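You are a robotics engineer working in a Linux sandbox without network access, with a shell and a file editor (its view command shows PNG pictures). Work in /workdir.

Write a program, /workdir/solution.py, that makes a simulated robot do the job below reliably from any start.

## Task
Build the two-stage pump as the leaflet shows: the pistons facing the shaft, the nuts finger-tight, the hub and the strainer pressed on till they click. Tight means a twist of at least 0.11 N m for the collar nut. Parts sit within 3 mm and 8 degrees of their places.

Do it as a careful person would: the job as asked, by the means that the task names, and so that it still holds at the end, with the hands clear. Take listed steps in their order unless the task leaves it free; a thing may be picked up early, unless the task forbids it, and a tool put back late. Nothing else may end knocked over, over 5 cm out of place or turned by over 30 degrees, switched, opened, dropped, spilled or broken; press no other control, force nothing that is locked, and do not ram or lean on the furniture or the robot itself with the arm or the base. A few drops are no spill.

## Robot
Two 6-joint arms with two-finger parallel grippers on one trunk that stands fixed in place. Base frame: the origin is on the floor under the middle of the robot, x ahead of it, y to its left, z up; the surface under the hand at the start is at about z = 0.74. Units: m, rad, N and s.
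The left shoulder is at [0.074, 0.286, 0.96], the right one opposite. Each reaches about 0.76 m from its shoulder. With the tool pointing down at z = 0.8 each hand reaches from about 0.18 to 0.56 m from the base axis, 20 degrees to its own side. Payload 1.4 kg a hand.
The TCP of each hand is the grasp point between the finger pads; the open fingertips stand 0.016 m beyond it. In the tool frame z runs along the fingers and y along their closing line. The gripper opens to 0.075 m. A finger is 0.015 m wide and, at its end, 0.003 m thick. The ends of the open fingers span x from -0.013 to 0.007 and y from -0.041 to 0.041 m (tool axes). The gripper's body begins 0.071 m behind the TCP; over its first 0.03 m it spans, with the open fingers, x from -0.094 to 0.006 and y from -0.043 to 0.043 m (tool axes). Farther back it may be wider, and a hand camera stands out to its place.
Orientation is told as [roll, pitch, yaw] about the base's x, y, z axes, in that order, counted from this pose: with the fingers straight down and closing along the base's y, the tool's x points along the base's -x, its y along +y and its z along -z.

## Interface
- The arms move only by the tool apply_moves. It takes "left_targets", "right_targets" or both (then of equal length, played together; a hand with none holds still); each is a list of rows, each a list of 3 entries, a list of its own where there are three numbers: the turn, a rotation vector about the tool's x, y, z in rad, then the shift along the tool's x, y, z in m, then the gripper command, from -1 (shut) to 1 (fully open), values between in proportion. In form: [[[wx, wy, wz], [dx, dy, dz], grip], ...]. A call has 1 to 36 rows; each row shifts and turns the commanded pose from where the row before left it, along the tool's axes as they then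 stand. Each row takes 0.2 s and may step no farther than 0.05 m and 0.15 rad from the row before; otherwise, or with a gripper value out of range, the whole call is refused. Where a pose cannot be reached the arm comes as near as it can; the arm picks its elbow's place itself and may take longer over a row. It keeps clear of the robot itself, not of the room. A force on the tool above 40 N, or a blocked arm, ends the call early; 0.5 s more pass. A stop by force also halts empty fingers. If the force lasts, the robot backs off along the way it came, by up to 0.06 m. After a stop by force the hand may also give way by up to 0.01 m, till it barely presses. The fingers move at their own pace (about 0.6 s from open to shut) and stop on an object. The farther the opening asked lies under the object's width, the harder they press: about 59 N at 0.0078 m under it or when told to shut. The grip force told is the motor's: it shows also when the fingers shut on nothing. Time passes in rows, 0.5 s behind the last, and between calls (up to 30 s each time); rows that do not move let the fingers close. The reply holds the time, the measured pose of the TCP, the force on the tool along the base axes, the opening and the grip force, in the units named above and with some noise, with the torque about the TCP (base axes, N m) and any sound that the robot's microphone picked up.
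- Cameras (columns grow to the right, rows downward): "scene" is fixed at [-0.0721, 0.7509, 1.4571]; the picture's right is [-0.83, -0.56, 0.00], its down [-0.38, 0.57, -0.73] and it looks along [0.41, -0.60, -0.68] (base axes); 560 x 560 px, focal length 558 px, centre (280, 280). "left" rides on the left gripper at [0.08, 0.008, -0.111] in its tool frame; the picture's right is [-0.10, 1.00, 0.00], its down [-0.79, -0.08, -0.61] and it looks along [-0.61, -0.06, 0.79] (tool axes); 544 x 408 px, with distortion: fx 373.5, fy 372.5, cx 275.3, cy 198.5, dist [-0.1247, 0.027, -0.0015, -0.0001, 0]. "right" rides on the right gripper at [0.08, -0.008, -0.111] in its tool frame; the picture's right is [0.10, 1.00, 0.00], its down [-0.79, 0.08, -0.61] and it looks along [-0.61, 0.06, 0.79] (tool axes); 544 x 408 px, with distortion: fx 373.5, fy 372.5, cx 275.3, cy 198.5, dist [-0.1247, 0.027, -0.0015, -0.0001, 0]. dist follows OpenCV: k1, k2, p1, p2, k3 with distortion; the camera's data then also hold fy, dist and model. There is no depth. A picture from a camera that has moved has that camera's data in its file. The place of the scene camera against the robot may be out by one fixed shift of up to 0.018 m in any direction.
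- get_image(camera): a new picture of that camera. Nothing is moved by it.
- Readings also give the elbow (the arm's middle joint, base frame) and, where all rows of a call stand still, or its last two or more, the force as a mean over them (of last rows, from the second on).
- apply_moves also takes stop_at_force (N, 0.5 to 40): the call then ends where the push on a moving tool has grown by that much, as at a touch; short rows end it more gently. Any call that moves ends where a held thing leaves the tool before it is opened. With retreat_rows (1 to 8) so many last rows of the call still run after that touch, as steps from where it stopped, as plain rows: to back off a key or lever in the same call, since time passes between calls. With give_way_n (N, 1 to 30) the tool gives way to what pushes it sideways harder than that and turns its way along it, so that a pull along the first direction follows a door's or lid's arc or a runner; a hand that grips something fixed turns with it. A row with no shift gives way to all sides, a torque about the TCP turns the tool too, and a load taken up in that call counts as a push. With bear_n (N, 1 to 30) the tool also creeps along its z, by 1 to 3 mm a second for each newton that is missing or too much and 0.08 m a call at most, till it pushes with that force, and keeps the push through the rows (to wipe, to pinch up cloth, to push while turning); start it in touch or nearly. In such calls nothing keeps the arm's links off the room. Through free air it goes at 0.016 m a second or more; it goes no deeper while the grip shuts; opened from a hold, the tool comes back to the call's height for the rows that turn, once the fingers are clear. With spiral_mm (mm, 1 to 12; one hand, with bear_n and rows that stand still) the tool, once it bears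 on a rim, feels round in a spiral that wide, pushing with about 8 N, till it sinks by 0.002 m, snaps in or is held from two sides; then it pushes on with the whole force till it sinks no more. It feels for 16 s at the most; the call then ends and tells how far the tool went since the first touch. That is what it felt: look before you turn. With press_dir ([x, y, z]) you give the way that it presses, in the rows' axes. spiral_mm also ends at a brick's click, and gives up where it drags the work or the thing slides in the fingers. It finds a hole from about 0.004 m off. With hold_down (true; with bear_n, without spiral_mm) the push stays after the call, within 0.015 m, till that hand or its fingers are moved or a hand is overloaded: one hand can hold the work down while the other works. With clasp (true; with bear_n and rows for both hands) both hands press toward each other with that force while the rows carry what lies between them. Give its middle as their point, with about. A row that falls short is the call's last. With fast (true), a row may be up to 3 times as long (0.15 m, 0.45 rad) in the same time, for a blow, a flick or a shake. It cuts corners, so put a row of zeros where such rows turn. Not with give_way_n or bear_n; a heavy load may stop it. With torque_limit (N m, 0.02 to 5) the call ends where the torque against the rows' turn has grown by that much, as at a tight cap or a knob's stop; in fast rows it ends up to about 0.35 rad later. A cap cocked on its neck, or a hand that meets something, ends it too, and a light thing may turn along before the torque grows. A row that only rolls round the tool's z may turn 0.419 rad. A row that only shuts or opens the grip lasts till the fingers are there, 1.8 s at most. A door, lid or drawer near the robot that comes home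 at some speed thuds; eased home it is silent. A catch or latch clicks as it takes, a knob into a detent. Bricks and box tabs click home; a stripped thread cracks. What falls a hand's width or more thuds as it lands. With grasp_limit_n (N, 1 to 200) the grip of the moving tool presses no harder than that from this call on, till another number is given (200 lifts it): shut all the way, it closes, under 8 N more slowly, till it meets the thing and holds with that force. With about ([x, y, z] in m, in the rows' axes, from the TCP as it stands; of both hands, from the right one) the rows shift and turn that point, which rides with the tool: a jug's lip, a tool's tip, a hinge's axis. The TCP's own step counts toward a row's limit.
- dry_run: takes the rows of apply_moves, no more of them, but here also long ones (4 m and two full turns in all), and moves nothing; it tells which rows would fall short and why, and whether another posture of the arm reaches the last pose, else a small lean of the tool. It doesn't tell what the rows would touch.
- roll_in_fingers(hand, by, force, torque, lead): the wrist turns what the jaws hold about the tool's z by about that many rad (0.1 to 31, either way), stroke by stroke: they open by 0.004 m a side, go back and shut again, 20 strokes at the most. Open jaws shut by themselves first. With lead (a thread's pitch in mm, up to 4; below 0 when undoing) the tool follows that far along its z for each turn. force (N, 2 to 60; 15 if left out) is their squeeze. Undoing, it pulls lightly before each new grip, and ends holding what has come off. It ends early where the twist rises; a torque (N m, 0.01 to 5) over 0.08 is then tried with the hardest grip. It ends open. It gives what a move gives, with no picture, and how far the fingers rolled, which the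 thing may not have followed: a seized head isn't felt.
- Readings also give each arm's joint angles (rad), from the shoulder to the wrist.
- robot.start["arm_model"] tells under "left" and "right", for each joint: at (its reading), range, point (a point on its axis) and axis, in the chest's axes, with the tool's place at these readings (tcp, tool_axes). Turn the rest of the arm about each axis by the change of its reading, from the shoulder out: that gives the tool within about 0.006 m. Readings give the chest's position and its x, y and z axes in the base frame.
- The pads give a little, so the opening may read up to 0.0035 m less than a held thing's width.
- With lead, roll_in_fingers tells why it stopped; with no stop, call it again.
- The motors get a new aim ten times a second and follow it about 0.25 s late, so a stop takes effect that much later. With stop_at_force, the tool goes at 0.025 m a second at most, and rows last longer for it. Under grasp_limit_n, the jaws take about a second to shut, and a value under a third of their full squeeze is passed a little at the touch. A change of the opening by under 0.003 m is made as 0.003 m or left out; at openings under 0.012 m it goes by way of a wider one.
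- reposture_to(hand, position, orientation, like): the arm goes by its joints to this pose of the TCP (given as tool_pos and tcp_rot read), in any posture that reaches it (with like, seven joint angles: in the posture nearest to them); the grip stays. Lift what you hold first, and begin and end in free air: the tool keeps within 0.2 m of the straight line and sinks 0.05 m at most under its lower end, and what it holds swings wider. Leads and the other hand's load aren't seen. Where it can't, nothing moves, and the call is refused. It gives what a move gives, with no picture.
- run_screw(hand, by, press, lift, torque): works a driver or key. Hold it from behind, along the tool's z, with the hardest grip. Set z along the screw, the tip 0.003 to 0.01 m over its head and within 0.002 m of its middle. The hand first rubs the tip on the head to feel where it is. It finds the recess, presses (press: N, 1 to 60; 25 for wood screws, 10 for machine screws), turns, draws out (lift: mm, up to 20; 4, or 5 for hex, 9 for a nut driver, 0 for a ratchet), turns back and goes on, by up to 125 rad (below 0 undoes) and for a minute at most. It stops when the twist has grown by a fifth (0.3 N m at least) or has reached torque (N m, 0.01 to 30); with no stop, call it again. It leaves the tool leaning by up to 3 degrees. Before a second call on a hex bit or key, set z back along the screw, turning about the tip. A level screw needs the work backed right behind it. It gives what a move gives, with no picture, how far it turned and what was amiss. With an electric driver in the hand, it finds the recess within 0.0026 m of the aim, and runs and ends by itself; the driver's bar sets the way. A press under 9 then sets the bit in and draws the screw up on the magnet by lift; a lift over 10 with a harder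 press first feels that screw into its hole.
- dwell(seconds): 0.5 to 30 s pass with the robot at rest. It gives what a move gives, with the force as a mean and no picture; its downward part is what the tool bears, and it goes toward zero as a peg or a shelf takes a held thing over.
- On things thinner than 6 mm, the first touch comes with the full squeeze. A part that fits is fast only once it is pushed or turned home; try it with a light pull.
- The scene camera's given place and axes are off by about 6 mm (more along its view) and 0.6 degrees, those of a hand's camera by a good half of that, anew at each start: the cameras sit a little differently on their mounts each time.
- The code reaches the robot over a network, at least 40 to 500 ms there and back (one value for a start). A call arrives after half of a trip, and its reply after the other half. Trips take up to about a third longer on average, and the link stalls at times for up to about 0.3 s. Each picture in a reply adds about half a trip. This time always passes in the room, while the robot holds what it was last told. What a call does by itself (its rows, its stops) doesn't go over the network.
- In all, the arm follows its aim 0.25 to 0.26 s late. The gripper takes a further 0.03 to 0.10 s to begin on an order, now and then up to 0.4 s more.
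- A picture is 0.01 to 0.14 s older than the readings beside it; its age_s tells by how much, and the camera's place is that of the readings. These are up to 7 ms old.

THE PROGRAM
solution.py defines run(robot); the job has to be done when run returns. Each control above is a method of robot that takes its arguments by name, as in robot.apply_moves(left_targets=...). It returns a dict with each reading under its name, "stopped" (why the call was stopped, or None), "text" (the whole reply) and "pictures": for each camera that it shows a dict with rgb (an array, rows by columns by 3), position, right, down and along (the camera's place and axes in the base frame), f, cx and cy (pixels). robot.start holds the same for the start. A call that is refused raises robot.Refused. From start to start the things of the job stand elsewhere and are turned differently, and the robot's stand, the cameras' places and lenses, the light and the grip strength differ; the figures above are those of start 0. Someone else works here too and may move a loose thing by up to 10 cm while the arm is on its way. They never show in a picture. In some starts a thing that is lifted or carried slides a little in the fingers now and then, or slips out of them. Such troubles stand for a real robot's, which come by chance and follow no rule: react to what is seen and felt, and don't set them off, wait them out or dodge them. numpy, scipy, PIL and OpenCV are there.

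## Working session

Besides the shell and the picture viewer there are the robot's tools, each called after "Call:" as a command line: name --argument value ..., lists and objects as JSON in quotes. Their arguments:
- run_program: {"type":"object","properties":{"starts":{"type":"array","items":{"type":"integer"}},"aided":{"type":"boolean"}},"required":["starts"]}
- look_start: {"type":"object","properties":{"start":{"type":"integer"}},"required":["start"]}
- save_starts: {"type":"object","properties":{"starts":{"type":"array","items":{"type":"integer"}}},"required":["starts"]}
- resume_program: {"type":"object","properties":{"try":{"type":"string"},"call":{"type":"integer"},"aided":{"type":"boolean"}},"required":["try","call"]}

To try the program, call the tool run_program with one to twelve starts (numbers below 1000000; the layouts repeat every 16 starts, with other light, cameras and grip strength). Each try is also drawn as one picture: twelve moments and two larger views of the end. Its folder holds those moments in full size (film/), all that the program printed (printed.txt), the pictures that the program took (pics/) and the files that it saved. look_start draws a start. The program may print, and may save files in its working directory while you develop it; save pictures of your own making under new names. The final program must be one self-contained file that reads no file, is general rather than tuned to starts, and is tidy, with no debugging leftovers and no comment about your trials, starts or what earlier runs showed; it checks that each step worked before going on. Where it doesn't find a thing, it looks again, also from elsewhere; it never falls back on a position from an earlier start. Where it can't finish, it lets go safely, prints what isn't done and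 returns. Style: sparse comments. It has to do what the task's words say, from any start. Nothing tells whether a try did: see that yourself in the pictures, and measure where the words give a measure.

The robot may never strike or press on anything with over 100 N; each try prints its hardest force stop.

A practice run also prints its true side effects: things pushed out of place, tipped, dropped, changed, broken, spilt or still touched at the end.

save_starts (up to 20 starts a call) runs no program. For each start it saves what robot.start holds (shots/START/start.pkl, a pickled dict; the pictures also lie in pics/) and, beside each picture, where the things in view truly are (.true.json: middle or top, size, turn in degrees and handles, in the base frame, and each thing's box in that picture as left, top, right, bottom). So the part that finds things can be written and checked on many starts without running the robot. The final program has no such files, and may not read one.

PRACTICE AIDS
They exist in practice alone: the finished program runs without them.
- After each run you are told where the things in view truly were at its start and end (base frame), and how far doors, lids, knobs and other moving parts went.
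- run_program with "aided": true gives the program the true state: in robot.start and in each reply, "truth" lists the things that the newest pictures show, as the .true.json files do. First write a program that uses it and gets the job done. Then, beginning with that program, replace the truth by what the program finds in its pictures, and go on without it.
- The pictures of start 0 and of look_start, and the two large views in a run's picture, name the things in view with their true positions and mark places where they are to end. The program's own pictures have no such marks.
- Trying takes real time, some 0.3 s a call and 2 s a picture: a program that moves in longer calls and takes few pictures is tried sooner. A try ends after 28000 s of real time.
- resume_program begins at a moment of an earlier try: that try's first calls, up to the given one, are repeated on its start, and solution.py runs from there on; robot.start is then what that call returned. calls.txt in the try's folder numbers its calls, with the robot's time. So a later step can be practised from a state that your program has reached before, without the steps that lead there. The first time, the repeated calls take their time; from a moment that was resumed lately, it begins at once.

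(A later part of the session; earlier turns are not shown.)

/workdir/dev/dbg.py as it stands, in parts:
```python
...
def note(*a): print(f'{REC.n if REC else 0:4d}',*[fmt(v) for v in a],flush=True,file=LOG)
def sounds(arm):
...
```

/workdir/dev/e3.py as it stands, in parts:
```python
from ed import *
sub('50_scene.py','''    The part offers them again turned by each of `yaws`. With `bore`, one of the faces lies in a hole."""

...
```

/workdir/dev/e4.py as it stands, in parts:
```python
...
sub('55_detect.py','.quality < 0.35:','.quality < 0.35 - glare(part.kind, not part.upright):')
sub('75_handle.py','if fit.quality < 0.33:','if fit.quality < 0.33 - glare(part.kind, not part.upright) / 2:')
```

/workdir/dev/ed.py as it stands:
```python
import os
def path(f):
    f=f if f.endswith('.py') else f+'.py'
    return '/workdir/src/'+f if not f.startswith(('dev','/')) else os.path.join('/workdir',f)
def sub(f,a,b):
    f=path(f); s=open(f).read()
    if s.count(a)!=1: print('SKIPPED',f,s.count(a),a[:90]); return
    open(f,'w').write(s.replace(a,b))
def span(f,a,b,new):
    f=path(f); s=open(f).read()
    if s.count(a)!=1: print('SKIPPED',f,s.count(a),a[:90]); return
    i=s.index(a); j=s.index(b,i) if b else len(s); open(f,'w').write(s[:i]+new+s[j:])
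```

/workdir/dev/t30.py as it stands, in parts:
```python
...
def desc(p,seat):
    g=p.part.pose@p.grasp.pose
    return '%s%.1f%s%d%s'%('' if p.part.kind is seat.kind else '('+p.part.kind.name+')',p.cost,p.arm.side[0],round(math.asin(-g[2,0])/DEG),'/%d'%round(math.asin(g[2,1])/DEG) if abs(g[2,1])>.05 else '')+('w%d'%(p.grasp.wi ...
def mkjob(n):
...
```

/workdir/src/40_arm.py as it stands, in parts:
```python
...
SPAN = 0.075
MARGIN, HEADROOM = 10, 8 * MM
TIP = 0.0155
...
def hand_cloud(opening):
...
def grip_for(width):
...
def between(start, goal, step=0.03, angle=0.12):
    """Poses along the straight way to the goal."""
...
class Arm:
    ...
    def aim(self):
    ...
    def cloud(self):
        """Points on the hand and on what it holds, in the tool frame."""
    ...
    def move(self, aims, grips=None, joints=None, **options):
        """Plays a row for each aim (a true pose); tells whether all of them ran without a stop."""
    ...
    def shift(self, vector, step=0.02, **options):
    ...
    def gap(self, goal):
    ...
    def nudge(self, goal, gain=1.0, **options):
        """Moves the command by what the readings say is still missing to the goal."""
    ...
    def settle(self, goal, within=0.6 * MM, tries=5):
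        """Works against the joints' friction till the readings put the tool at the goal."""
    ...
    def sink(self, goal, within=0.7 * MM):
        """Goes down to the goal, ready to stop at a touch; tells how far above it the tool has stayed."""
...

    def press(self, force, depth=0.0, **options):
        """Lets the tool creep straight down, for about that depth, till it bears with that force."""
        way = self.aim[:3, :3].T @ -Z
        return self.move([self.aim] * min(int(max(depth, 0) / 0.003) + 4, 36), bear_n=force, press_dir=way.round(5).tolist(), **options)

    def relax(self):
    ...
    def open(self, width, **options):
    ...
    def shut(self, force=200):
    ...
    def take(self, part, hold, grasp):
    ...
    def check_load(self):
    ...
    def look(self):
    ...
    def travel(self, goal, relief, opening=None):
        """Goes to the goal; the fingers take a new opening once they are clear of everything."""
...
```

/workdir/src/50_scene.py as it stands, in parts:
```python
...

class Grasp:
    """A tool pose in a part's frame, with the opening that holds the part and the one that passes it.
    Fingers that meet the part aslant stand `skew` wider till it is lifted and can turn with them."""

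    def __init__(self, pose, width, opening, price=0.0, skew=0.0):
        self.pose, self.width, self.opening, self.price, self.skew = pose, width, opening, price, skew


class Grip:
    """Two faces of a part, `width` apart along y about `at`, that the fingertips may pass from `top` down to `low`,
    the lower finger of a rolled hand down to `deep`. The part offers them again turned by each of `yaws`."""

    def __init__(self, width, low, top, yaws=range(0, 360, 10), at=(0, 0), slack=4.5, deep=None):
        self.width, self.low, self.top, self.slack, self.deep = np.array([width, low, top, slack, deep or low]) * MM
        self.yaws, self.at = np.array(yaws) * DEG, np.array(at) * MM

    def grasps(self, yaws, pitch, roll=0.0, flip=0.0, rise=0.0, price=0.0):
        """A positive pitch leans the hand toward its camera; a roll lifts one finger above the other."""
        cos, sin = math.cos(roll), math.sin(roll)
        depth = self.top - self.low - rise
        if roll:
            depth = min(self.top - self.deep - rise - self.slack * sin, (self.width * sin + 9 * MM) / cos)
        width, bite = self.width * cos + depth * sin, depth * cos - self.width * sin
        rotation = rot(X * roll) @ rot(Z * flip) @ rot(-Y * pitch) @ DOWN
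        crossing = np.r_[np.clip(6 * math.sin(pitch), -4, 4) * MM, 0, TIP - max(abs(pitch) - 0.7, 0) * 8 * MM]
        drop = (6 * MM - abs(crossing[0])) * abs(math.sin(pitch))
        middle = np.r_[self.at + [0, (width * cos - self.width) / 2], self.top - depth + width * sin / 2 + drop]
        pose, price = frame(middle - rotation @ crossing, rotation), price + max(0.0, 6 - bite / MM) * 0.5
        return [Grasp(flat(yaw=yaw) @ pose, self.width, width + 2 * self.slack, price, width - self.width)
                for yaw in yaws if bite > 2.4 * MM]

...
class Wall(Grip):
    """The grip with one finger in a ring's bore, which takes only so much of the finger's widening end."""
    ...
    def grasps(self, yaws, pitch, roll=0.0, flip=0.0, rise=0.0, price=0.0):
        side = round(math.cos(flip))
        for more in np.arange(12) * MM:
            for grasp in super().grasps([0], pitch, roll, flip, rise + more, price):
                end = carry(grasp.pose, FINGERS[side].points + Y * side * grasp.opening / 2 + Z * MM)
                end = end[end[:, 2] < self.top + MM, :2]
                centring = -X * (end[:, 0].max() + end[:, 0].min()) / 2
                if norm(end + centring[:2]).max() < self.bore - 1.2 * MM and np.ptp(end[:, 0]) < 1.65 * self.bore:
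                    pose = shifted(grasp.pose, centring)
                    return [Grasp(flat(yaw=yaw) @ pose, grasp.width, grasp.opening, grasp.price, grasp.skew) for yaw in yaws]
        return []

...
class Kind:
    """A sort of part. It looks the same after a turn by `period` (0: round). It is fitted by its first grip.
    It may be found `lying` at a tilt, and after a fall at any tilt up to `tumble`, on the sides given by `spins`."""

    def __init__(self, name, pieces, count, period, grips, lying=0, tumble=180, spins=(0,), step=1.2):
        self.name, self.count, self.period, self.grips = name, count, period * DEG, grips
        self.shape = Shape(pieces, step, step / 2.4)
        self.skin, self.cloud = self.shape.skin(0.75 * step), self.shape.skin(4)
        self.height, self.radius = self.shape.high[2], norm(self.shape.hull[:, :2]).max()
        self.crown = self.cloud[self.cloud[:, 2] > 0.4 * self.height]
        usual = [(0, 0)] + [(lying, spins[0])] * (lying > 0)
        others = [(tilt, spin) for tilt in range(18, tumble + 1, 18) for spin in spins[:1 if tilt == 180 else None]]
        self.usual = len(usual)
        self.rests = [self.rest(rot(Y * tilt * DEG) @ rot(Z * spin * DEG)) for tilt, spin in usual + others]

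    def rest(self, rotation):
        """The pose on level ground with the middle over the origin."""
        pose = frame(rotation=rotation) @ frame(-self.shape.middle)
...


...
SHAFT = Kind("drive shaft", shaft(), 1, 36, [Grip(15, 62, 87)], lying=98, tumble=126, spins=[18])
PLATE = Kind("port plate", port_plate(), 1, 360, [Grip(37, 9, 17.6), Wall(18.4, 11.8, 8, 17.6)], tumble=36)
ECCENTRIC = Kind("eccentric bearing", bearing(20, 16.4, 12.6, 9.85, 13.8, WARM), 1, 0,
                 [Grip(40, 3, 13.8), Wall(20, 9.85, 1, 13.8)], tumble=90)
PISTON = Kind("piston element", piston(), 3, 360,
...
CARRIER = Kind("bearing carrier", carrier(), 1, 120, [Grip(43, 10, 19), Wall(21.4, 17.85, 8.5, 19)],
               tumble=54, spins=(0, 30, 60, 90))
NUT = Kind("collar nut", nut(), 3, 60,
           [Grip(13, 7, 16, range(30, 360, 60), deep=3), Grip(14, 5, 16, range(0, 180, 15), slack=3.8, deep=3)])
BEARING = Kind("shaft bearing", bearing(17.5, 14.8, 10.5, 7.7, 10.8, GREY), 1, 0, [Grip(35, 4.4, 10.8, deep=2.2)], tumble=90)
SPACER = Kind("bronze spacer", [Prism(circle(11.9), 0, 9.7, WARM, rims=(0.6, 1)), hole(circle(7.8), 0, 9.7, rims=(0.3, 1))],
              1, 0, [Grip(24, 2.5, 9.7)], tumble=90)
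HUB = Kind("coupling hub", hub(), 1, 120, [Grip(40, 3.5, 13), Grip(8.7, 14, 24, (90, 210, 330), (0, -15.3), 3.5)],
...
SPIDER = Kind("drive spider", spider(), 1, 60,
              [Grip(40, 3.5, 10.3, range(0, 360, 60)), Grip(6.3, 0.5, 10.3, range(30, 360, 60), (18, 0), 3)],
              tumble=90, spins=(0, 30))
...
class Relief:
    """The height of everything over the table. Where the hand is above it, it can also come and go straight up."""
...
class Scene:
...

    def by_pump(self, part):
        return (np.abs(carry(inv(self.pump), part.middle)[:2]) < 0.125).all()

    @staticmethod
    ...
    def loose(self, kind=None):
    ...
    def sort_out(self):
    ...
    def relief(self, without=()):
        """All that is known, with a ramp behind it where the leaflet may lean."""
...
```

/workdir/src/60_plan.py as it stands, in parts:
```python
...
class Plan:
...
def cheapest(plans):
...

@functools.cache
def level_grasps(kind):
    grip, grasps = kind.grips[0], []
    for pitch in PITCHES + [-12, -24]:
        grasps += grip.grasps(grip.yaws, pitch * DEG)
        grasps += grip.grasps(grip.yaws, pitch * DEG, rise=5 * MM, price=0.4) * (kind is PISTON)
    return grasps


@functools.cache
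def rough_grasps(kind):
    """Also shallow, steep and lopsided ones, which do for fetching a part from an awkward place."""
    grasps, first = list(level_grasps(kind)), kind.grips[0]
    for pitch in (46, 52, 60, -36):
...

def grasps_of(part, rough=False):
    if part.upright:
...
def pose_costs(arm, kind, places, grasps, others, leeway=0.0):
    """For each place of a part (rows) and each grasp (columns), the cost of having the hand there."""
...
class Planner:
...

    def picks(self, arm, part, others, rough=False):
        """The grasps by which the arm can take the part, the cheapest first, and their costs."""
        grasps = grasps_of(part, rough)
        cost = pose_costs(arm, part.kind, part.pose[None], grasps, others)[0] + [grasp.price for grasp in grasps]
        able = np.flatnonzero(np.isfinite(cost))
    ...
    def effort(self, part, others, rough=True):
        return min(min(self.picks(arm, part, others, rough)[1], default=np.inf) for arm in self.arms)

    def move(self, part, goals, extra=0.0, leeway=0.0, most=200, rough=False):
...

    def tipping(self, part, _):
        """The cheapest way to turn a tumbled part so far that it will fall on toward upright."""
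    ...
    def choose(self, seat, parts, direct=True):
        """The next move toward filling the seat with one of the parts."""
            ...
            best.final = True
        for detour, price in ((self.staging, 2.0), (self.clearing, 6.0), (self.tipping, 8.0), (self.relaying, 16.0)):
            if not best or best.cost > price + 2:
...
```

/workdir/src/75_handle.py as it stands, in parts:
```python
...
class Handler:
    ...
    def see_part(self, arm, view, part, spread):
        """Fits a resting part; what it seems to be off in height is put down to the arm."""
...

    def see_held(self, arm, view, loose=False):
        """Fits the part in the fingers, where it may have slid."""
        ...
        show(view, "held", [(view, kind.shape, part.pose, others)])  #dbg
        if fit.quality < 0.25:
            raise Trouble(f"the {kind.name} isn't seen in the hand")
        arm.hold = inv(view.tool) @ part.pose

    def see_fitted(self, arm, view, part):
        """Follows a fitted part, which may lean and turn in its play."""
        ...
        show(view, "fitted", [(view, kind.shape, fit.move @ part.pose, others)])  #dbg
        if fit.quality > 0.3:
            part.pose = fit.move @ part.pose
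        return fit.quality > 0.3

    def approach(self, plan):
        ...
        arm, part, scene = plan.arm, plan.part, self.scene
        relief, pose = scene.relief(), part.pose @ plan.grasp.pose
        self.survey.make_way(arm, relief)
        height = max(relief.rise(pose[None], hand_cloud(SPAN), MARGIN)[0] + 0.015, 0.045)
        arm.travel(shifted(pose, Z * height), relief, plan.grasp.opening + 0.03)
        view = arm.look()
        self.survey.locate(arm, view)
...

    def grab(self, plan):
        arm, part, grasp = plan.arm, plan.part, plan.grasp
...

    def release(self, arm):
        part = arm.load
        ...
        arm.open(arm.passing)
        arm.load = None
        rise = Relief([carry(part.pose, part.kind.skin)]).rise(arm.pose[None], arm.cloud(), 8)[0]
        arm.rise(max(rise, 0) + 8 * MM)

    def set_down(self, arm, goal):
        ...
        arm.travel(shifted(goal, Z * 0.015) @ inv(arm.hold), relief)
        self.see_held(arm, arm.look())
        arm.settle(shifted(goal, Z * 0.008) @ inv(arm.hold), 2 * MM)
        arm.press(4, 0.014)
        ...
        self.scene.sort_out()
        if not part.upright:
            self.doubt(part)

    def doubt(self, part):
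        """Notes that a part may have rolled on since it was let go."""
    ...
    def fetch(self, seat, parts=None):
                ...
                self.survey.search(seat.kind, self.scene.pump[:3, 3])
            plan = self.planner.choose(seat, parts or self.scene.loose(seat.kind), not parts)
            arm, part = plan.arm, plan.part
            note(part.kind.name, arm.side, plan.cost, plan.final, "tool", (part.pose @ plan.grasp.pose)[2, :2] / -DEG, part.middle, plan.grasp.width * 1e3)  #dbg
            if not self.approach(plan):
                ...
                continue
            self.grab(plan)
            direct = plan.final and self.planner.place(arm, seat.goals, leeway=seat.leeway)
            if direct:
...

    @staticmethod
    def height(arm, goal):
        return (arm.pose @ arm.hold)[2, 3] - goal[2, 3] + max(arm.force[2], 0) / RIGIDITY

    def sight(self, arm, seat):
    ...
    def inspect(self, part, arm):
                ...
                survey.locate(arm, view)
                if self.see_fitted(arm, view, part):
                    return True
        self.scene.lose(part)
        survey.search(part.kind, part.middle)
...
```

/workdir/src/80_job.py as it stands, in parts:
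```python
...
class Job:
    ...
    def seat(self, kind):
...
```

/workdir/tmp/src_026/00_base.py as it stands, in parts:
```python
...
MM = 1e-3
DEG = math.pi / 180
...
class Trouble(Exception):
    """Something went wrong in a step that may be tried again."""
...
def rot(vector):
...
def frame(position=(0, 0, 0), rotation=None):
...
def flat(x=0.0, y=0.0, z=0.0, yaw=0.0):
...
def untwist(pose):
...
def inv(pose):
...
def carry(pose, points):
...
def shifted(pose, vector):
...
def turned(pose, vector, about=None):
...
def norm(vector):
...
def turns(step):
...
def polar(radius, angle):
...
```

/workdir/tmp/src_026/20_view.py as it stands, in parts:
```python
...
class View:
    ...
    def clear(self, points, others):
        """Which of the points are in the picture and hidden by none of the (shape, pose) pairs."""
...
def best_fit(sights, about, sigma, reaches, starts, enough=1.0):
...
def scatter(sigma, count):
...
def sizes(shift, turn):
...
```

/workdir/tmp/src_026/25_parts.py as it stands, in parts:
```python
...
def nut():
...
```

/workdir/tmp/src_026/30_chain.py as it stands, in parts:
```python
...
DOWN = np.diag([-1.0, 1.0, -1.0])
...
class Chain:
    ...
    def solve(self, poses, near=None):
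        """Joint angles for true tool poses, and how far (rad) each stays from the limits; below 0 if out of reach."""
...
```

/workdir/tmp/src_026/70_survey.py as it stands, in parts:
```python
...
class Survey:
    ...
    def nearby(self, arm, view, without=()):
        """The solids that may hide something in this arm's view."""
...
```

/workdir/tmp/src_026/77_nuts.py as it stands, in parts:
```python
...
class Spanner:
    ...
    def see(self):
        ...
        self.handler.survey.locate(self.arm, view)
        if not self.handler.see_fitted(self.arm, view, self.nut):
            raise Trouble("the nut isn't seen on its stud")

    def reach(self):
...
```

```bash
cd /workdir/dev && python - <<'E'
from ed import *
span('50_scene','class Grasp:','class Grip:','''class Grasp:
    """A tool pose in a part's frame, with the opening that holds the part and the one that passes it. Fingers that
    meet the part aslant stand `skew` wider till it turns with them; then `slant` changes its pose in the hand."""

    def __init__(self, pose, width, opening, price=0.0, skew=0.0, slant=None):
        self.pose, self.width, self.opening, self.price, self.skew, self.slant = pose, width, opening, price, skew, slant

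    def moved(self, move, price=0.0):
        return Grasp(move @ self.pose, self.width, self.opening, self.price + price, self.skew, self.slant)


''')
sub('50_scene','''        return [Grasp(flat(yaw=yaw) @ pose, self.width, width + 2 * self.slack, price, width - self.width)
                for yaw in yaws if bite > 2.4 * MM]''','''        square = turned(pose, -X * roll, np.r_[self.at + [0, self.width / 2], self.top])
        square[1, 3] = self.at[1]
        grasp = Grasp(pose, self.width, width + 2 * self.slack, price, width - self.width, inv(square) @ pose)
        return [grasp.moved(flat(yaw=yaw)) for yaw in yaws if bite > 2.4 * MM]''')
sub('50_scene','''                    pose = shifted(grasp.pose, centring)
                    return [Grasp(flat(yaw=yaw) @ pose, grasp.width, grasp.opening, grasp.price, grasp.skew) for yaw in yaws]''',
'''                    return [grasp.moved(flat(yaw=yaw) @ frame(centring), 8 * roll) for yaw in yaws]''')
sub('50_scene','''    It may be found `lying` at a tilt, and after a fall at any tilt up to `tumble`, on the sides given by `spins`."""

    def __init__(self, name, pieces, count, period, grips, lying=0, tumble=180, spins=(0,), step=1.2):
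        self.name, self.count, self.period, self.grips = name, count, period * DEG, grips
''','''    It may be found `lying` at a tilt, and after a fall at any tilt up to `tumble`, on the sides given by `spins`.
    A flat part may have a `bore`, opening at that height, by which it can be dragged."""

    def __init__(self, name, pieces, count, period, grips, lying=0, tumble=180, spins=(0,), bore=0, step=1.2):
        self.name, self.count, self.period, self.grips, self.bore = name, count, period * DEG, grips, bore * MM
''')
sub('50_scene','Wall(18.4, 11.8, 8, 17.6)], tumble=36)','Wall(18.4, 11.8, 8, 17.6)], tumble=36, bore=17.6)')
sub('50_scene','Wall(20, 9.85, 1, 13.8)], tumble=90)','Wall(20, 9.85, 1, 13.8)], tumble=90, bore=13.8)')
sub('50_scene','tumble=54, spins=(0, 30, 60, 90))','tumble=54, spins=(0, 30, 60, 90), bore=10)')
sub('50_scene',''' [Grip(35, 4.4, 10.8, deep=2.2)], tumble=90)''','''
               [Grip(35, 4.4, 10.8, deep=2.2)], tumble=90, bore=10.8)''')
sub('50_scene','[Grip(24, 2.5, 9.7)], tumble=90)','[Grip(24, 2.5, 9.7)], tumble=90, bore=9.7)')
sub('60_plan','''def grasps_of(part, rough=False):''','''@functools.cache
def hooks(kind):
    """Poses with the shut fingertips in the part's bore."""
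    grasps = []
    for pitch in (0, 14, 26, 36, -14, -26):
        for roll in (0, 12, 20, 27, 33, 39, -12, -20, -27, -33, -39):
            rotation = rot(X * roll * DEG) @ rot(-Y * pitch * DEG) @ DOWN
            hook = Grasp(frame(Z * (kind.bore - 2 * MM) - rotation[:, 2] * TIP, rotation), 0.0, 0.0, (roll / 30) ** 2)
            grasps += [hook.moved(flat(yaw=yaw)) for yaw in turns(15)]
    return grasps


def grasps_of(part, rough=False):''')
sub('60_plan','''    def picks(self, arm, part, others, rough=False):
        """The grasps by which the arm can take the part, the cheapest first, and their costs."""
        grasps = grasps_of(part, rough)
''','''    @staticmethod
    def picks(arm, part, grasps, others):
        """Those of the grasps by which the arm can take the part, the cheapest first, and their costs."""
''')
sub('60_plan','''        return min(min(self.picks(arm, part, others, rough)[1], default=np.inf) for arm in self.arms)''',
'''        return min(min(self.picks(arm, part, grasps_of(part, rough), others)[1], default=np.inf) for arm in self.arms)''')
sub('60_plan','self.picks(arm, part, others, rough)\n','self.picks(arm, part, grasps_of(part, rough), others)\n')
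sub('60_plan','''    def tipping(self, part, _):''','''    def dragging(self, part, _):
        """The cheapest way to drag a flat part straight over the table to where it is easier to take."""
        kind, others, plans = part.kind, self.scene.relief([part]), []
        if not (kind.bore and part.upright):
            return None
        steps = polar(np.arange(1, 13)[:, None] * 0.012, turns(15))
        places = np.array([frame(np.r_[step, 0]) @ part.pose for step in steps.reshape(-1, 2)])
        free = np.cumprod((others.rise(places, kind.cloud, 4.5) < 2 * MM).reshape(steps.shape[:2]), 0).ravel() > 0
        onward = np.full(len(places), np.inf)
        for arm in self.arms:
            onward[free] = np.minimum(onward[free], pose_costs(arm, kind, places[free], level_grasps(kind)[::3], others).min(1))
        for arm in self.arms:
            for hook, price in list(zip(*self.picks(arm, part, hooks(kind), others)))[:24]:
                way = np.full(len(places), np.inf)
                way[free] = pose_costs(arm, kind, places[free], [hook], others)[:, 0] + hook.price
                way = np.maximum.accumulate(np.maximum(way, price).reshape(steps.shape[:2])) + 6 * norm(steps)
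                cost = way.ravel() + onward
                plans.append(Plan(cost.min(), arm, part, hook, places[cost.argmin()]))
        return cheapest(plans)

    def tipping(self, part, _):''')
sub('60_plan','''        for detour, price in ((self.staging, 2.0), (self.clearing, 6.0), (self.tipping, 8.0), (self.relaying, 16.0)):''',
'''        detours = {self.staging: 2.0, self.dragging: 3.5, self.clearing: 6.0, self.tipping: 8.0, self.relaying: 16.0}
        for detour, price in detours.items():''')
# handler
sub('75_handle','''        if fit.quality < 0.25:
            raise Trouble(f"the {kind.name} isn't seen in the hand")
        arm.hold = inv(view.tool) @ part.pose
''','''        if fit.quality > 0.25:
            arm.hold = inv(view.tool) @ part.pose
        elif needed:
            raise Trouble(f"the {kind.name} isn't seen in the hand")
        return fit.quality > 0.25
''')
sub('75_handle','def see_held(self, arm, view, loose=False):','def see_held(self, arm, view, loose=False, needed=True):')
sub('75_handle','''        self.see_held(arm, arm.look())
        arm.settle(shifted(goal, Z * 0.008)''','''        seen = self.see_held(arm, arm.look(), needed=False)
        arm.settle(shifted(goal, Z * 0.008)''')
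sub('75_handle','''        if not part.upright:
            self.doubt(part)''','''        if not (seen and part.upright):
            self.doubt(part)''')
sub('75_handle','''        height = max(relief.rise(pose[None], hand_cloud(SPAN), MARGIN)[0] + 0.015, 0.045)
        arm.travel(shifted(pose, Z * height), relief, plan.grasp.opening + 0.03)
''','''        least = max(relief.rise(pose[None], hand_cloud(min(opening, SPAN)), MARGIN)[0], 0) + HEADROOM
        above = [shifted(pose, Z * height) for height in np.linspace(max(least + 0.007, 0.045), least, 5)]
        arm.travel(above[np.argmax(np.minimum(arm.chain.solve(above)[1], -0.02))], relief, opening)
''')
sub('75_handle','''        relief, pose = scene.relief(), part.pose @ plan.grasp.pose
''','''        relief, pose, opening = scene.relief(), part.pose @ plan.grasp.pose, plan.grasp.opening + 0.03
''')
span('75_handle','    def grab(self, plan):','    def release(','''    def hover(self, arm, part, grasp):
        """Brings the fingertips just over the part and looks at it closely; gives the pose of the grasp."""
        pose = part.pose @ grasp.pose
        arm.failures.append(pose)
        height = max(self.scene.relief().rise(pose[None], hand_cloud(grasp.opening), 8)[0], 0) + 5 * MM
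        arm.grip = grip_for(grasp.opening)
        arm.nudge(shifted(pose, Z * height))
        for _ in range(2):
            view = arm.look()
            shown = view.clear(carry(part.pose, part.kind.crown), self.survey.nearby(arm, view, [part])).mean()
            if shown > 0.3 and not self.see_part(arm, view, part, 2.5):
                raise Trouble(f"the {part.kind.name} isn't where it was")
            pose = part.pose @ grasp.pose
            far = norm(arm.gap(pose)[:2]) > 4 * MM
            arm.settle(shifted(pose, Z * height), MM, 3)
            if not far:
                break
        return pose

    def grab(self, arm, part, grasp):
        pose = self.hover(arm, part, grasp)
        if arm.sink(pose) > 2.5 * MM:
            raise Trouble(f"the fingers meet something by the {part.kind.name}")
        hold, squeeze = inv(arm.pose) @ part.pose, 6 if part.kind is SPIDER else 200
        hold[1, 3] = inv(grasp.pose)[1, 3]
        tips_over = grasp.skew and abs((grasp.slant @ hold)[1, 3]) < 6 * MM
        arm.shut(min(squeeze, 8) if tips_over else squeeze)
        note("  closed", arm.opening * 1e3, grasp.width * 1e3, grasp.skew * 1e3, untwist(inv(arm.pose) @ part.pose @ grasp.pose) * 1e3, arm.force)  #dbg
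        if not -6 * MM < arm.opening - grasp.width < grasp.skew + 3 * MM or arm.opening < 1.5 * MM:
            arm.open(grasp.opening)
            raise Trouble(f"the fingers miss the {part.kind.name}")
        arm.take(part, hold, grasp)
        arm.shift(Z * 0.012)
        if arm.squeeze < squeeze:
            arm.shut(squeeze)
            note("  squeezed", arm.opening * 1e3)  #dbg
        arm.check_load()
        if grasp.skew and arm.opening < grasp.width + grasp.skew / 2 - MM:
            arm.hold = grasp.slant @ hold
        self.see_held(arm, arm.look(), loose=grasp.price > 0.9)
        arm.failures.pop()

    def drag(self, arm, part, hook, way):
        arm.sink(shifted(self.hover(arm, part, hook), Z * 4 * MM), MM)
        arm.press(3, 0.008)
        start = arm.pose
        arm.press(2, way=way)
        note("  dragged", way * 1e3, (arm.pose - start)[:3, 3] * 1e3, (start - part.pose @ hook.pose)[:3, 3] * 1e3, arm.force, sounds(arm))  #dbg
        part.pose, part.range = shifted(part.pose, (arm.pose - start)[:3, 3] * [1, 1, 0]), 0.3
        self.scene.sort_out()
        arm.relax()
        self.withdraw(arm, part)

    @staticmethod
    def withdraw(arm, part):
        rise = Relief([carry(part.pose, part.kind.skin)]).rise(arm.pose[None], arm.cloud(), 8)[0]
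        arm.rise(max(rise, 0) + 8 * MM)

''')
sub('75_handle','''        arm.load = None
        rise = Relief([carry(part.pose, part.kind.skin)]).rise(arm.pose[None], arm.cloud(), 8)[0]
        arm.rise(max(rise, 0) + 8 * MM)
''','''        arm.load = None
        self.withdraw(arm, part)
''')
sub('75_handle','''            self.grab(plan)
''','''            if not plan.grasp.width:
                self.drag(arm, part, plan.grasp, way)
                continue
            self.grab(arm, part, plan.grasp)
''')
sub('75_handle','''            plan = self.planner.choose(seat, parts or self.scene.loose(seat.kind), not parts)
            arm, part = plan.arm, plan.part
''','''            loose = self.scene.loose(seat.kind)
            in_the_way = [part for part in loose if self.scene.by_pump(part, 0.07)]
            plan = self.planner.choose(seat, parts or in_the_way or loose, not parts)
            arm, part, way = plan.arm, plan.part, (plan.goal - plan.part.pose)[:3, 3]
''')
sub('50_scene','''    def by_pump(self, part):
        return (np.abs(carry(inv(self.pump), part.middle)[:2]) < 0.125).all()
''','''    def by_pump(self, part, within=0.14):
        return norm(carry(inv(self.pump), part.middle)[:2]) < within
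''')
sub('40_arm','''    def press(self, force, depth=0.0, **options):
        """Lets the tool creep straight down, for about that depth, till it bears with that force."""
        way = self.aim[:3, :3].T @ -Z
        return self.move([self.aim] * min(int(max(depth, 0) / 0.003) + 4, 36), bear_n=force, press_dir=way.round(5).tolist(), **options)
''','''    def press(self, force, depth=0.0, way=None, **options):
        """Lets the tool creep straight down, for about that depth or along that way, to bear with that force."""
        aims = [self.aim] * min(int(max(depth, 0) / 0.003) + 4, 36)
        if way is not None:
            aims = between(self.aim, shifted(self.aim, way), 0.006)
        return self.move(aims, bear_n=force, press_dir=(self.aim[:3, :3].T @ -Z).round(5).tolist(), **options)
''')
# nuts
sub('77_nuts','''        if not self.handler.see_fitted(self.arm, view, self.nut):
            raise Trouble("the nut isn't seen on its stud")
''','''        if not self.handler.see_fitted(self.arm, view, self.nut):
            raise Trouble("the nut isn't seen on its thread")
''')
sub('75_handle','''        if fit.quality > 0.3:
            part.pose = fit.move @ part.pose
        return fit.quality > 0.3
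''','''        if kind is NUT and fit.quality < 0.5 and self.askew(view, part, others, fit.quality):
            return False
        if fit.quality > 0.3:
            part.pose = fit.move @ part.pose
        return fit.quality > 0.3

    def askew(self, view, nut, others, square):
        """Tells whether a nut only lies on its stud's tip, and then counts it as loose again."""
        sigma = sizes(2, (8, 8, 20))
        fit = best_fit([(view, NUT.shape, nut.pose, others)], nut.pose, sigma, (8, 5, 3, 2), scatter(sigma * 0.7, 24))
        middle = carry(inv(nut.pose) @ fit.move @ nut.pose, NUT.shape.middle)
        note("  askew", fit.quality, middle * 1e3)  #dbg
        if fit.quality > max(square + 0.12, 0.42) and norm(middle[:2]) > 1.6 * MM:
            nut.pose, nut.fitted = fit.move @ nut.pose, False
            self.scene.sort_out()
        return not nut.fitted
''')
sub('75_handle','''                if self.see_fitted(arm, view, part):
                    return True
''','''                if self.see_fitted(arm, view, part) or not part.fitted:
                    return part.fitted
''')
sub('dev/t30',"+('w%d'%","+('D%s'%((p.goal-p.part.pose)[:2,3]*1e3).round() if not p.grasp.width else '')+('w%d'%")
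E
cd .. && ./mk dbg && cd dev && (python t30.py 8 7 0 > ../tmp/p1.txt 2>&1 & python t30.py 10 12 9 > ../tmp/p2.txt 2>&1; wait; cat ../tmp/p1.txt ../tmp/p2.txt); sed -n '/def _follow/,/def shift/p' ../src/40_arm.py
```

```text
2764 lines
8 29s EARLY collar nut 9.5l26w14>, bea 7.5l0/33D[-31. -18.]w0>4.8l40, car 6.2l0/-33D[-125.  -72.]w0>0.4l14, nut 2.6r0>0.5l7, bea 3.4r20>0.4l14, spa 3.1r0>0.7l14, spi 5.5l40
7 12s EARLY collar nut 9.2r24/-20w14>, sha 3.1r25, pla 3.2l29, spi 9.5l38w6>2.1r20
0 10s ele 3.1l0, nut 5.0r40, spi 8.8l38w6>1.5l14
10 11s sha 3.2l33, ele 3.0r0>0.8l14, nut 3.2r33, nut 3.3r33, nut 8.3r0/27w14>0.7l14, spi 3.6r29
12 21s gea 7.7r-12/-27>0.4r14, sha 18.4l4~90>8.9r34>0.9r20, bea 4.6r14w13>0.9r20, ele 3.8r-24, ele 3.8r29
9 17s ele 2.5r0>0.1l0, nut 6.1r26w14>0.4l7, str 9.4r39/10>0.1l7
    def _follow(self, path, options):
        """Reckons where a call has left the commanded pose."""
        self.command = path[-1]
        if self.reply["stopped"]:
            path = np.array([pose for start, end in zip(path, path[1:]) for pose in [start, *between(start, end, MM, 0.01)]])
            self.command = path[norm(gaps(path, self.reading[None]) * [1, 1, 1, 0.1, 0.1, 0.1]).argmin()]
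        gap = self.reading[:3, 3] - self.command[:3, 3]
        if "press_dir" in options:
            way = self.command[:3, :3] @ options["press_dir"]
            lead = way * max(self.force[2] - 2, 0) / STIFFNESS
            self.command = shifted(self.command, lead + (gap if "spiral_mm" in options else way * (gap @ way)))
        elif self.reply["stopped"] and norm(gap) > 5 * MM:
            self.command = self.reading

    def shift(self, vector, step=0.02, **options):
```

```bash
cd /workdir && cat mk
```

```text
#!/bin/bash
# ./mk [dbg DRIVER] [-r RUN:TAG]   or   ./mk final
cd /workdir; python - "$@" <<'P'
import glob,sys,re,symtable,builtins,pickle
a=sys.argv[1:]; res=None
if '-r' in a:
    i=a.index('-r'); run,tag=a[i+1].split(':'); del a[i:i+2]
    d=glob.glob('/workdir/runs/%s*'%(run if '_' in run else '%03d_'%int(run)))[0]; res=f'{d}/state_{tag}.pkl'
    print(d.split('/')[-1],[l for l in open(d+'/log.txt') if 'STATE %s '%tag in l])
final=a==['final']
parts=[open(f).read().strip('\n') for f in sorted(glob.glob('src/*.py'))+([] if final else ['dev/%s.py'%x for x in a])]
s='\n\n\n'.join(parts)+'\n'
s=''.join(l for l in s.splitlines(True) if not l.rstrip().endswith('#dbg')) if final else s+'RESUME=%r\n'%res
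t=symtable.symtable(s,'s','exec'); g={x.get_name() for x in t.get_symbols() if x.is_assigned() or x.is_imported()}|set(dir(builtins))|({'CALLS'} if not final else set())
def walk(t):
    for x in t.get_symbols():
        if x.is_global() and x.get_name() not in g and not x.is_declared_global() and x.get_name()!='JOB': print('UNDEFINED',t.get_name(),x.get_name())
    for c in t.get_children(): walk(c)
walk(t); open('solution.py','w').write(s); print(s.count('\n'),'lines')
P
```

```bash
cd /workdir && cat mk && cat dev/dbg.py && wc -l src/*.py solution.py && ls runs | tail -20
```

```text
#!/bin/bash
# ./mk [dbg DRIVER] [-r RUN:TAG]   or   ./mk final
cd /workdir; python - "$@" <<'P'
import glob,sys,re,symtable,builtins,pickle
a=sys.argv[1:]; res=None
if '-r' in a:
    i=a.index('-r'); run,tag=a[i+1].split(':'); del a[i:i+2]
    d=glob.glob('/workdir/runs/%s*'%(run if '_' in run else '%03d_'%int(run)))[0]; res=f'{d}/state_{tag}.pkl'
    print(d.split('/')[-1],[l for l in open(d+'/log.txt') if 'STATE %s '%tag in l])
final=a==['final']
parts=[open(f).read().strip('\n') for f in sorted(glob.glob('src/*.py'))+([] if final else ['dev/%s.py'%x for x in a])]
s='\n\n\n'.join(parts)+'\n'
s=''.join(l for l in s.splitlines(True) if not l.rstrip().endswith('#dbg')) if final else s+'RESUME=%r\n'%res
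t=symtable.symtable(s,'s','exec'); g={x.get_name() for x in t.get_symbols() if x.is_assigned() or x.is_imported()}|set(dir(builtins))|({'CALLS'} if not final else set())
def walk(t):
    for x in t.get_symbols():
        if x.is_global() and x.get_name() not in g and not x.is_declared_global() and x.get_name()!='JOB': print('UNDEFINED',t.get_name(),x.get_name())
    for c in t.get_children(): walk(c)
walk(t); open('solution.py','w').write(s); print(s.count('\n'),'lines')
P
import os, pickle, time, io, sys
np.set_printoptions(precision=2,suppress=True,linewidth=220)
class Rec:
    def __init__(s,robot,n=0): s.robot=robot; s.start=robot.start; s.n=n; s.Refused=robot.Refused; s.last=robot.start; s.seen=None; s.cpu=time.process_time(); globals().update(CALLS=open('mycalls.txt','w'),LOG=open('log.txt','w'))
    def __getattr__(s,name):
        f=getattr(s.robot,name)
        def call(**kw):
            t0=time.time(); c0=time.process_time(); r=f(**kw); s.n+=1
            rows=kw.get('left_targets') or kw.get('right_targets') or []; side='left' if 'left_targets' in kw else 'right'
            extra=[l[:200] for l in r.get('text','').split('\n') if not l.startswith(('time','left_','right_','chest','left joints','right joints','stops so far'))] if name!='get_image' else ''
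            CALLS.write(f"{s.n} {name} {side if rows else ''} rows {len(rows)} {({k:v for k,v in kw.items() if 'targets' not in k})} cpu {c0-s.cpu:.2f} wall {time.time()-t0:.2f} sim {r.get('time_s',0)-s.last['time_s'] if 'time_s' in r else 0:.1f} | {r.get(side+'_tool_pos')} {r.get(side+'_wrist_force')} {r.get(side+'_wrist_torque')} op {r.get(side+'_opening')} | {r.get('stopped') or ''} {extra or ''}\n"); CALLS.flush(); s.cpu=time.process_time()
            if 'time_s' in r: s.last=r
            if 'truth' in r and r['truth']: s.seen=r['truth']
            return r
        return call
REC=LOG=None; T0=time.time(); SHOWN=[0]
def fmt(a):
    if isinstance(a,(float,np.floating)): return '%.3g'%a
    if isinstance(a,np.ndarray): return '['+' '.join(('%.1f' if np.abs(a).max()>1.5 else '%.3f')%v for v in a.ravel())+']'
    if isinstance(a,list): return ' '.join(fmt(v) for v in a)
    return str(a)
def note(*a): print(f'{REC.n if REC else 0:4d}',*[fmt(v) for v in a],flush=True,file=LOG)
def sounds(arm):
    return [l[:160] for l in arm.reply['text'].split('\n') if not l.startswith(('time','left_','right_','chest','left joints','right joints','stopped in','stops so'))]
def show(view,tag,sights):
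    if REC is None: return
    os.makedirs('v',exist_ok=True); SHOWN[0]+=1
    px=[view.edges(*s[1:])[2] for s in sights]
    pickle.dump(dict(rgb=view.rgb,px=px,tag=tag,n=REC.n,pose=view.pose,tool=view.tool,side=view.arm.side,opening=view.opening,mount=view.arm.mount,
       truth=getattr(REC,'seen',None),solids=[(name_of(s[1]),s[2]) for s in sights],others=[(name_of(o[0]),o[1]) for o in sights[0][3]],
       cam=dict(focal=view.focal,centre=view.centre,dist=view.dist),pump=JOB.scene.pump),open(f'v/{REC.n:04d}_{SHOWN[0]:04d}_{tag}.pkl','wb'))
def named():
    d={'HOUSING':HOUSING}
    for k in KINDS: d['K:'+k.name]=k; d['S:'+k.name]=k.shape
    for n,v in globals().items():
        if isinstance(v,Shape): d[n]=v
    return d
def name_of(o): return next((n for n,v in named().items() if v is o),'?')
def save_state(job,tag):
    keep=job.mishaps; job.mishaps=None
    try: save_state_(job,tag)
    finally: job.mishaps=keep
def save_state_(job,tag):
    ids={id(v):n for n,v in named().items()}; ids[id(REC)]='REC'
    for n,v in globals().items():
        if isinstance(v,type) and v.__module__==Job.__module__: ids[id(v)]='C:'+n
    class P(pickle.Pickler):
        def persistent_id(s,o): return ids.get(id(o))
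        def reducer_override(s,o):
            if id(type(o)) in ids: return (object.__new__,(type(o),),{k:({} if k=='_grown' else None if k in('_slopes','_tints') else v) for k,v in o.__dict__.items()})
            return NotImplemented
    P(open(f'state_{tag}.pkl','wb')).dump((REC.n,job)); note('STATE',tag,'real %.0f s'%(time.time()-T0),'sim',REC.last['time_s'])
def load_state(path):
    d=named(); d['REC']=REC
    class U(pickle.Unpickler):
        def persistent_load(s,n): return globals()[n[2:]] if n.startswith('C:') else d[n]
    REC.n,job=U(open(path,'rb')).load(); return job
def truth_parts(T):
    out=[]
    for t in T:
        k=[k for k in KINDS if k.name==t['name']][0]; yaw=(t['yaw']+(90 if k in(PLATE,CARRIER) else 0))*DEG
        R=rot(Z*yaw) if t['tilt']<45 else rot(Z*(yaw+math.pi/2))@rot(Y*t['tilt']*DEG)
        out.append(Part(k,frame(np.array(t['centre'])-R@k.shape.middle,R)))
        if t['tilt']<45: out[-1].pose[2,3]=t['foot_top_z'][0]
    return out

def dbg_lead(arm):
    if REC: CALLS.write('      lead %s\n'%fmt(gaps(arm.command[None],arm.reading[None])[0]*1e3))

def dbg_start(job):
    global REC,JOB
    REC=Rec(job.arms[0].robot)
    if RESUME:
        job=load_state(RESUME); job.done=getattr(job,'done',len(job.scene.fitted()))
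        for a in job.arms: a.__dict__.setdefault('heard',''); a.__dict__.setdefault('failures',[])
        job.scene.ground=Scene().ground; job.scene.__dict__.setdefault('astray',set()); job.placed=None; job.__dict__.setdefault('considered',[]); job.mishaps=(Trouble,REC.Refused)
    for a in job.arms: a.robot=REC
    JOB=job; return job

def dbg_build(self):
    if self.scene.pump is None:
        self.survey.calibrate(); save_state(self,"cal")
    if self.survey.views:
        self.survey.find_parts()
        note([(p.kind.name, round(float(p.belief), 1)) for p in self.scene.parts]); save_state(self,"survey")
    for kind in STEPS[self.done:]:
        self.gather()
        self.persist(self.step,kind); save_state(self,str(self.done))
Job.build=dbg_build
   108 src/00_base.py
   210 src/10_shape.py
   183 src/20_view.py
   114 src/25_parts.py
   124 src/30_chain.py
   265 src/40_arm.py
   283 src/50_scene.py
   230 src/55_detect.py
   281 src/60_plan.py
   242 src/70_survey.py
   359 src/75_handle.py
   108 src/77_nuts.py
   145 src/80_job.py
  2764 solution.py
  5416 total
017_start14
018_start14
019_start14
020_start14
021_start14
022_start0
022_start11
022_start12
022_start6
023_start12
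024_start12
025_start12
026_start12
026_start6
026_start8
026_start9
027_start15
027_start24
027_start28
027_start7
```

```bash
cd /workdir && cat src/80_job.py
```

```text
# ---------------------------------------------------------------- the leaflet's steps

STEPS = [IDLER, SHAFT, PLATE, ECCENTRIC, PISTON, PISTON, PISTON, CARRIER, NUT, NUT, NUT,
         BEARING, SPACER, HUB, STRAINER, SPIDER]
SNAPPING = (HUB, STRAINER)
PUSHES = {BEARING: (22, 12), SPIDER: (8, 14), HUB: (22, 30), STRAINER: (12, 30)}  # fingertips' span (mm), force (N)


class Job:
    def __init__(self, robot):
        self.arms = [Arm(robot, side) for side in ("left", "right")]
        self.scene = Scene()
        self.survey = Survey(self.arms, self.scene)
        self.planner = Planner(self.arms, self.scene)
        self.handler = Handler(self.survey, self.planner)
        self.done, self.placed, self.considered, self.mishaps = 0, None, [], (Trouble, robot.Refused)

    def persist(self, action, *arguments):
        """Runs an action, and again after each mishap."""
        for _ in range(6):
            try:
                self.handler.recover()
                return action(*arguments)
            except self.mishaps as trouble:
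                print(f"Trying again: {trouble}.")
                note("TROUBLE", trouble)  #dbg
                reason = trouble
        raise Failure(reason)

    def seat(self, kind):
        on, fitted = self.scene.on_pump, self.scene.fitted
        if kind is IDLER:
            return Seat(kind, [on(0, -30, 21, yaw) for yaw in turns(30)], 15)
        if kind is SHAFT:
            mesh = 18 * DEG - yaw_of(inv(self.scene.pump) @ fitted(IDLER)[0].pose)
            return Seat(kind, [on(0, 0, 21, mesh + yaw) for yaw in turns(36)], 15, anchor=fitted(IDLER)[0])
        if kind is PLATE:
            return Seat(kind, [on(0, 0, 45.8)], 49.4)
        shaft = (fitted(SHAFT) + [Part(SHAFT, on(z=21))])[0]
        if kind is ECCENTRIC:
            return Seat(kind, [shaft.pose @ flat(1.5 * MM, 0, 42.6 * MM, yaw) for yaw in turns(36)], 13, anchor=shaft)
        if kind is PISTON:
            angle = STUDS[::-1][len(fitted(kind))]
            return Seat(kind, [on(*polar(STUD_RING, angle), 52.8, angle)], 42.4)
        if kind is CARRIER:
            return Seat(kind, [on(0, 0, 78.7, yaw) for yaw in turns(120)], 17)
        if kind is NUT:
            angle = STUDS[::-1][len(fitted(kind))]
            return Seat(kind, [on(*polar(STUD_RING, angle), 86, yaw) for yaw in turns(15)], 9, 6)
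        if kind is STRAINER:
            return Seat(kind, [on(-88, 0, 32.6, yaw) for yaw in turns(15)], 13, 6)
        if kind is SPIDER:
            hub = (fitted(HUB) + [Part(HUB, on(z=107))])[0]
            return Seat(kind, [hub.pose @ flat(0, 0, 13 * MM, yaw) for yaw in turns(60)], 12, 5, 5, hub)
        level, *travel = {BEARING: (65.3, 22.6, 7, 9), SPACER: (76.2, 11.5), HUB: (86, 14, 6)}[kind]
        return Seat(kind, [shaft.pose @ flat(0, 0, level * MM, yaw) for yaw in turns(15)], *travel, anchor=shaft)

    def gather(self):
        """Fetches the parts that the growing pump would shut in; each is considered once."""
        while parts := [part for part in self.scene.loose() if part not in self.considered]:
            self.considered.append(parts[0])
            with contextlib.suppress(Failure):
                self.persist(self.bring_near, parts[0])

    def bring_near(self, part):
        if part in self.scene.loose() and self.planner.shut_in(part):
            note("GATHER", part.kind.name)  #dbg
            self.handler.fetch(self.seat(part.kind), [part])

    def start_thread(self, arm, goal):
        """Turns the nut, still pressed on its stud, as far as the hand easily goes; gives its pose."""
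        steps = [-Z * k * NOTCH for k in range(1, 5)]
        cost = pose_costs(arm, NUT, np.array([turned(arm.pose @ arm.hold, step) for step in steps]),
                          [Grasp(inv(arm.hold), 0.013, 0.021)], self.scene.relief([arm.load]))[:, 0]
        aims = [turned(arm.aim, step, goal[:3, 3]) for step, able in zip(steps, np.cumprod(cost < 6)) if able]
        if aims:
            arm.move(aims, torque_limit=TIGHT)
        return flat(*goal[:2, 3], goal[2, 3] + self.handler.height(arm, goal), yaw_of(arm.pose @ arm.hold))

    def install(self, kind):
        """Puts a part in its place; gives it and the arm that did."""
        handler, seat = self.handler, self.seat(kind)
        plan = handler.fetch(seat)
        arm, part = plan.arm, plan.part
        arm.heard = ""
        goal = handler.insert(arm, seat, plan.goal)
        if kind is NUT:
            goal = self.start_thread(arm, goal)
        for force in (28, 30, 30) if kind in SNAPPING else () if kind is NUT else (10,):
            arm.press(force, 0.01 * (kind in SNAPPING))
            note("  home", handler.height(arm, goal) * 1e3, arm.force, sounds(arm))  #dbg
            if arm.clicked:
                break
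        handler.release(arm)
        part.pose, part.fitted = goal, True
        self.scene.astray.clear()
        self.scene.sort_out()
        return part, arm

    def step(self, kind):
        """Fits one part; after a mishap it goes on from where things stand."""
        handler = self.handler
        if not (self.placed and self.placed[0].fitted and handler.inspect(*self.placed)):
            self.placed = self.install(kind)
        part, arm = self.placed
        if kind is NUT:
            Spanner(handler, part, self.scene.on_pump(z=86)[2, 3]).tighten()
        else:
            if kind in PUSHES and not (kind in SNAPPING and arm.clicked):
                arm = handler.push(part, *PUSHES[kind])
            if not handler.inspect(part, arm):
                raise Trouble(f"the {kind.name} isn't in its place")
        self.done, self.placed = self.done + 1, None

    def build(self):
        self.survey.calibrate()
        self.survey.find_parts()
        for kind in STEPS:
            self.gather()
            self.persist(self.step, kind)

    def clear_off(self):
        """Lets go of everything and takes both hands away from the work."""
        for arm in self.arms:
            for way in (self.handler.put_aside, self.handler.let_go):
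                if arm.load and arm.holding:
                    with contextlib.suppress(*self.mishaps):
                        way(arm)
            arm.load = None
        for arm in self.arms:
            for relief in [self.survey.cover()] + ([self.scene.relief()] if self.scene.parts else []):
                with contextlib.suppress(*self.mishaps):
                    self.survey.park(arm, relief)


def run(robot):
    job = Job(robot)
    job = dbg_start(job)  #dbg
    try:
        job.build()
        print("The pump is built.")
    except (Failure, Trouble, robot.Refused) as reason:
        print(f"Stopped: {reason}. Not done: {', '.join(kind.name for kind in STEPS[job.done:])}.")
    finally:
        job.clear_off()
```

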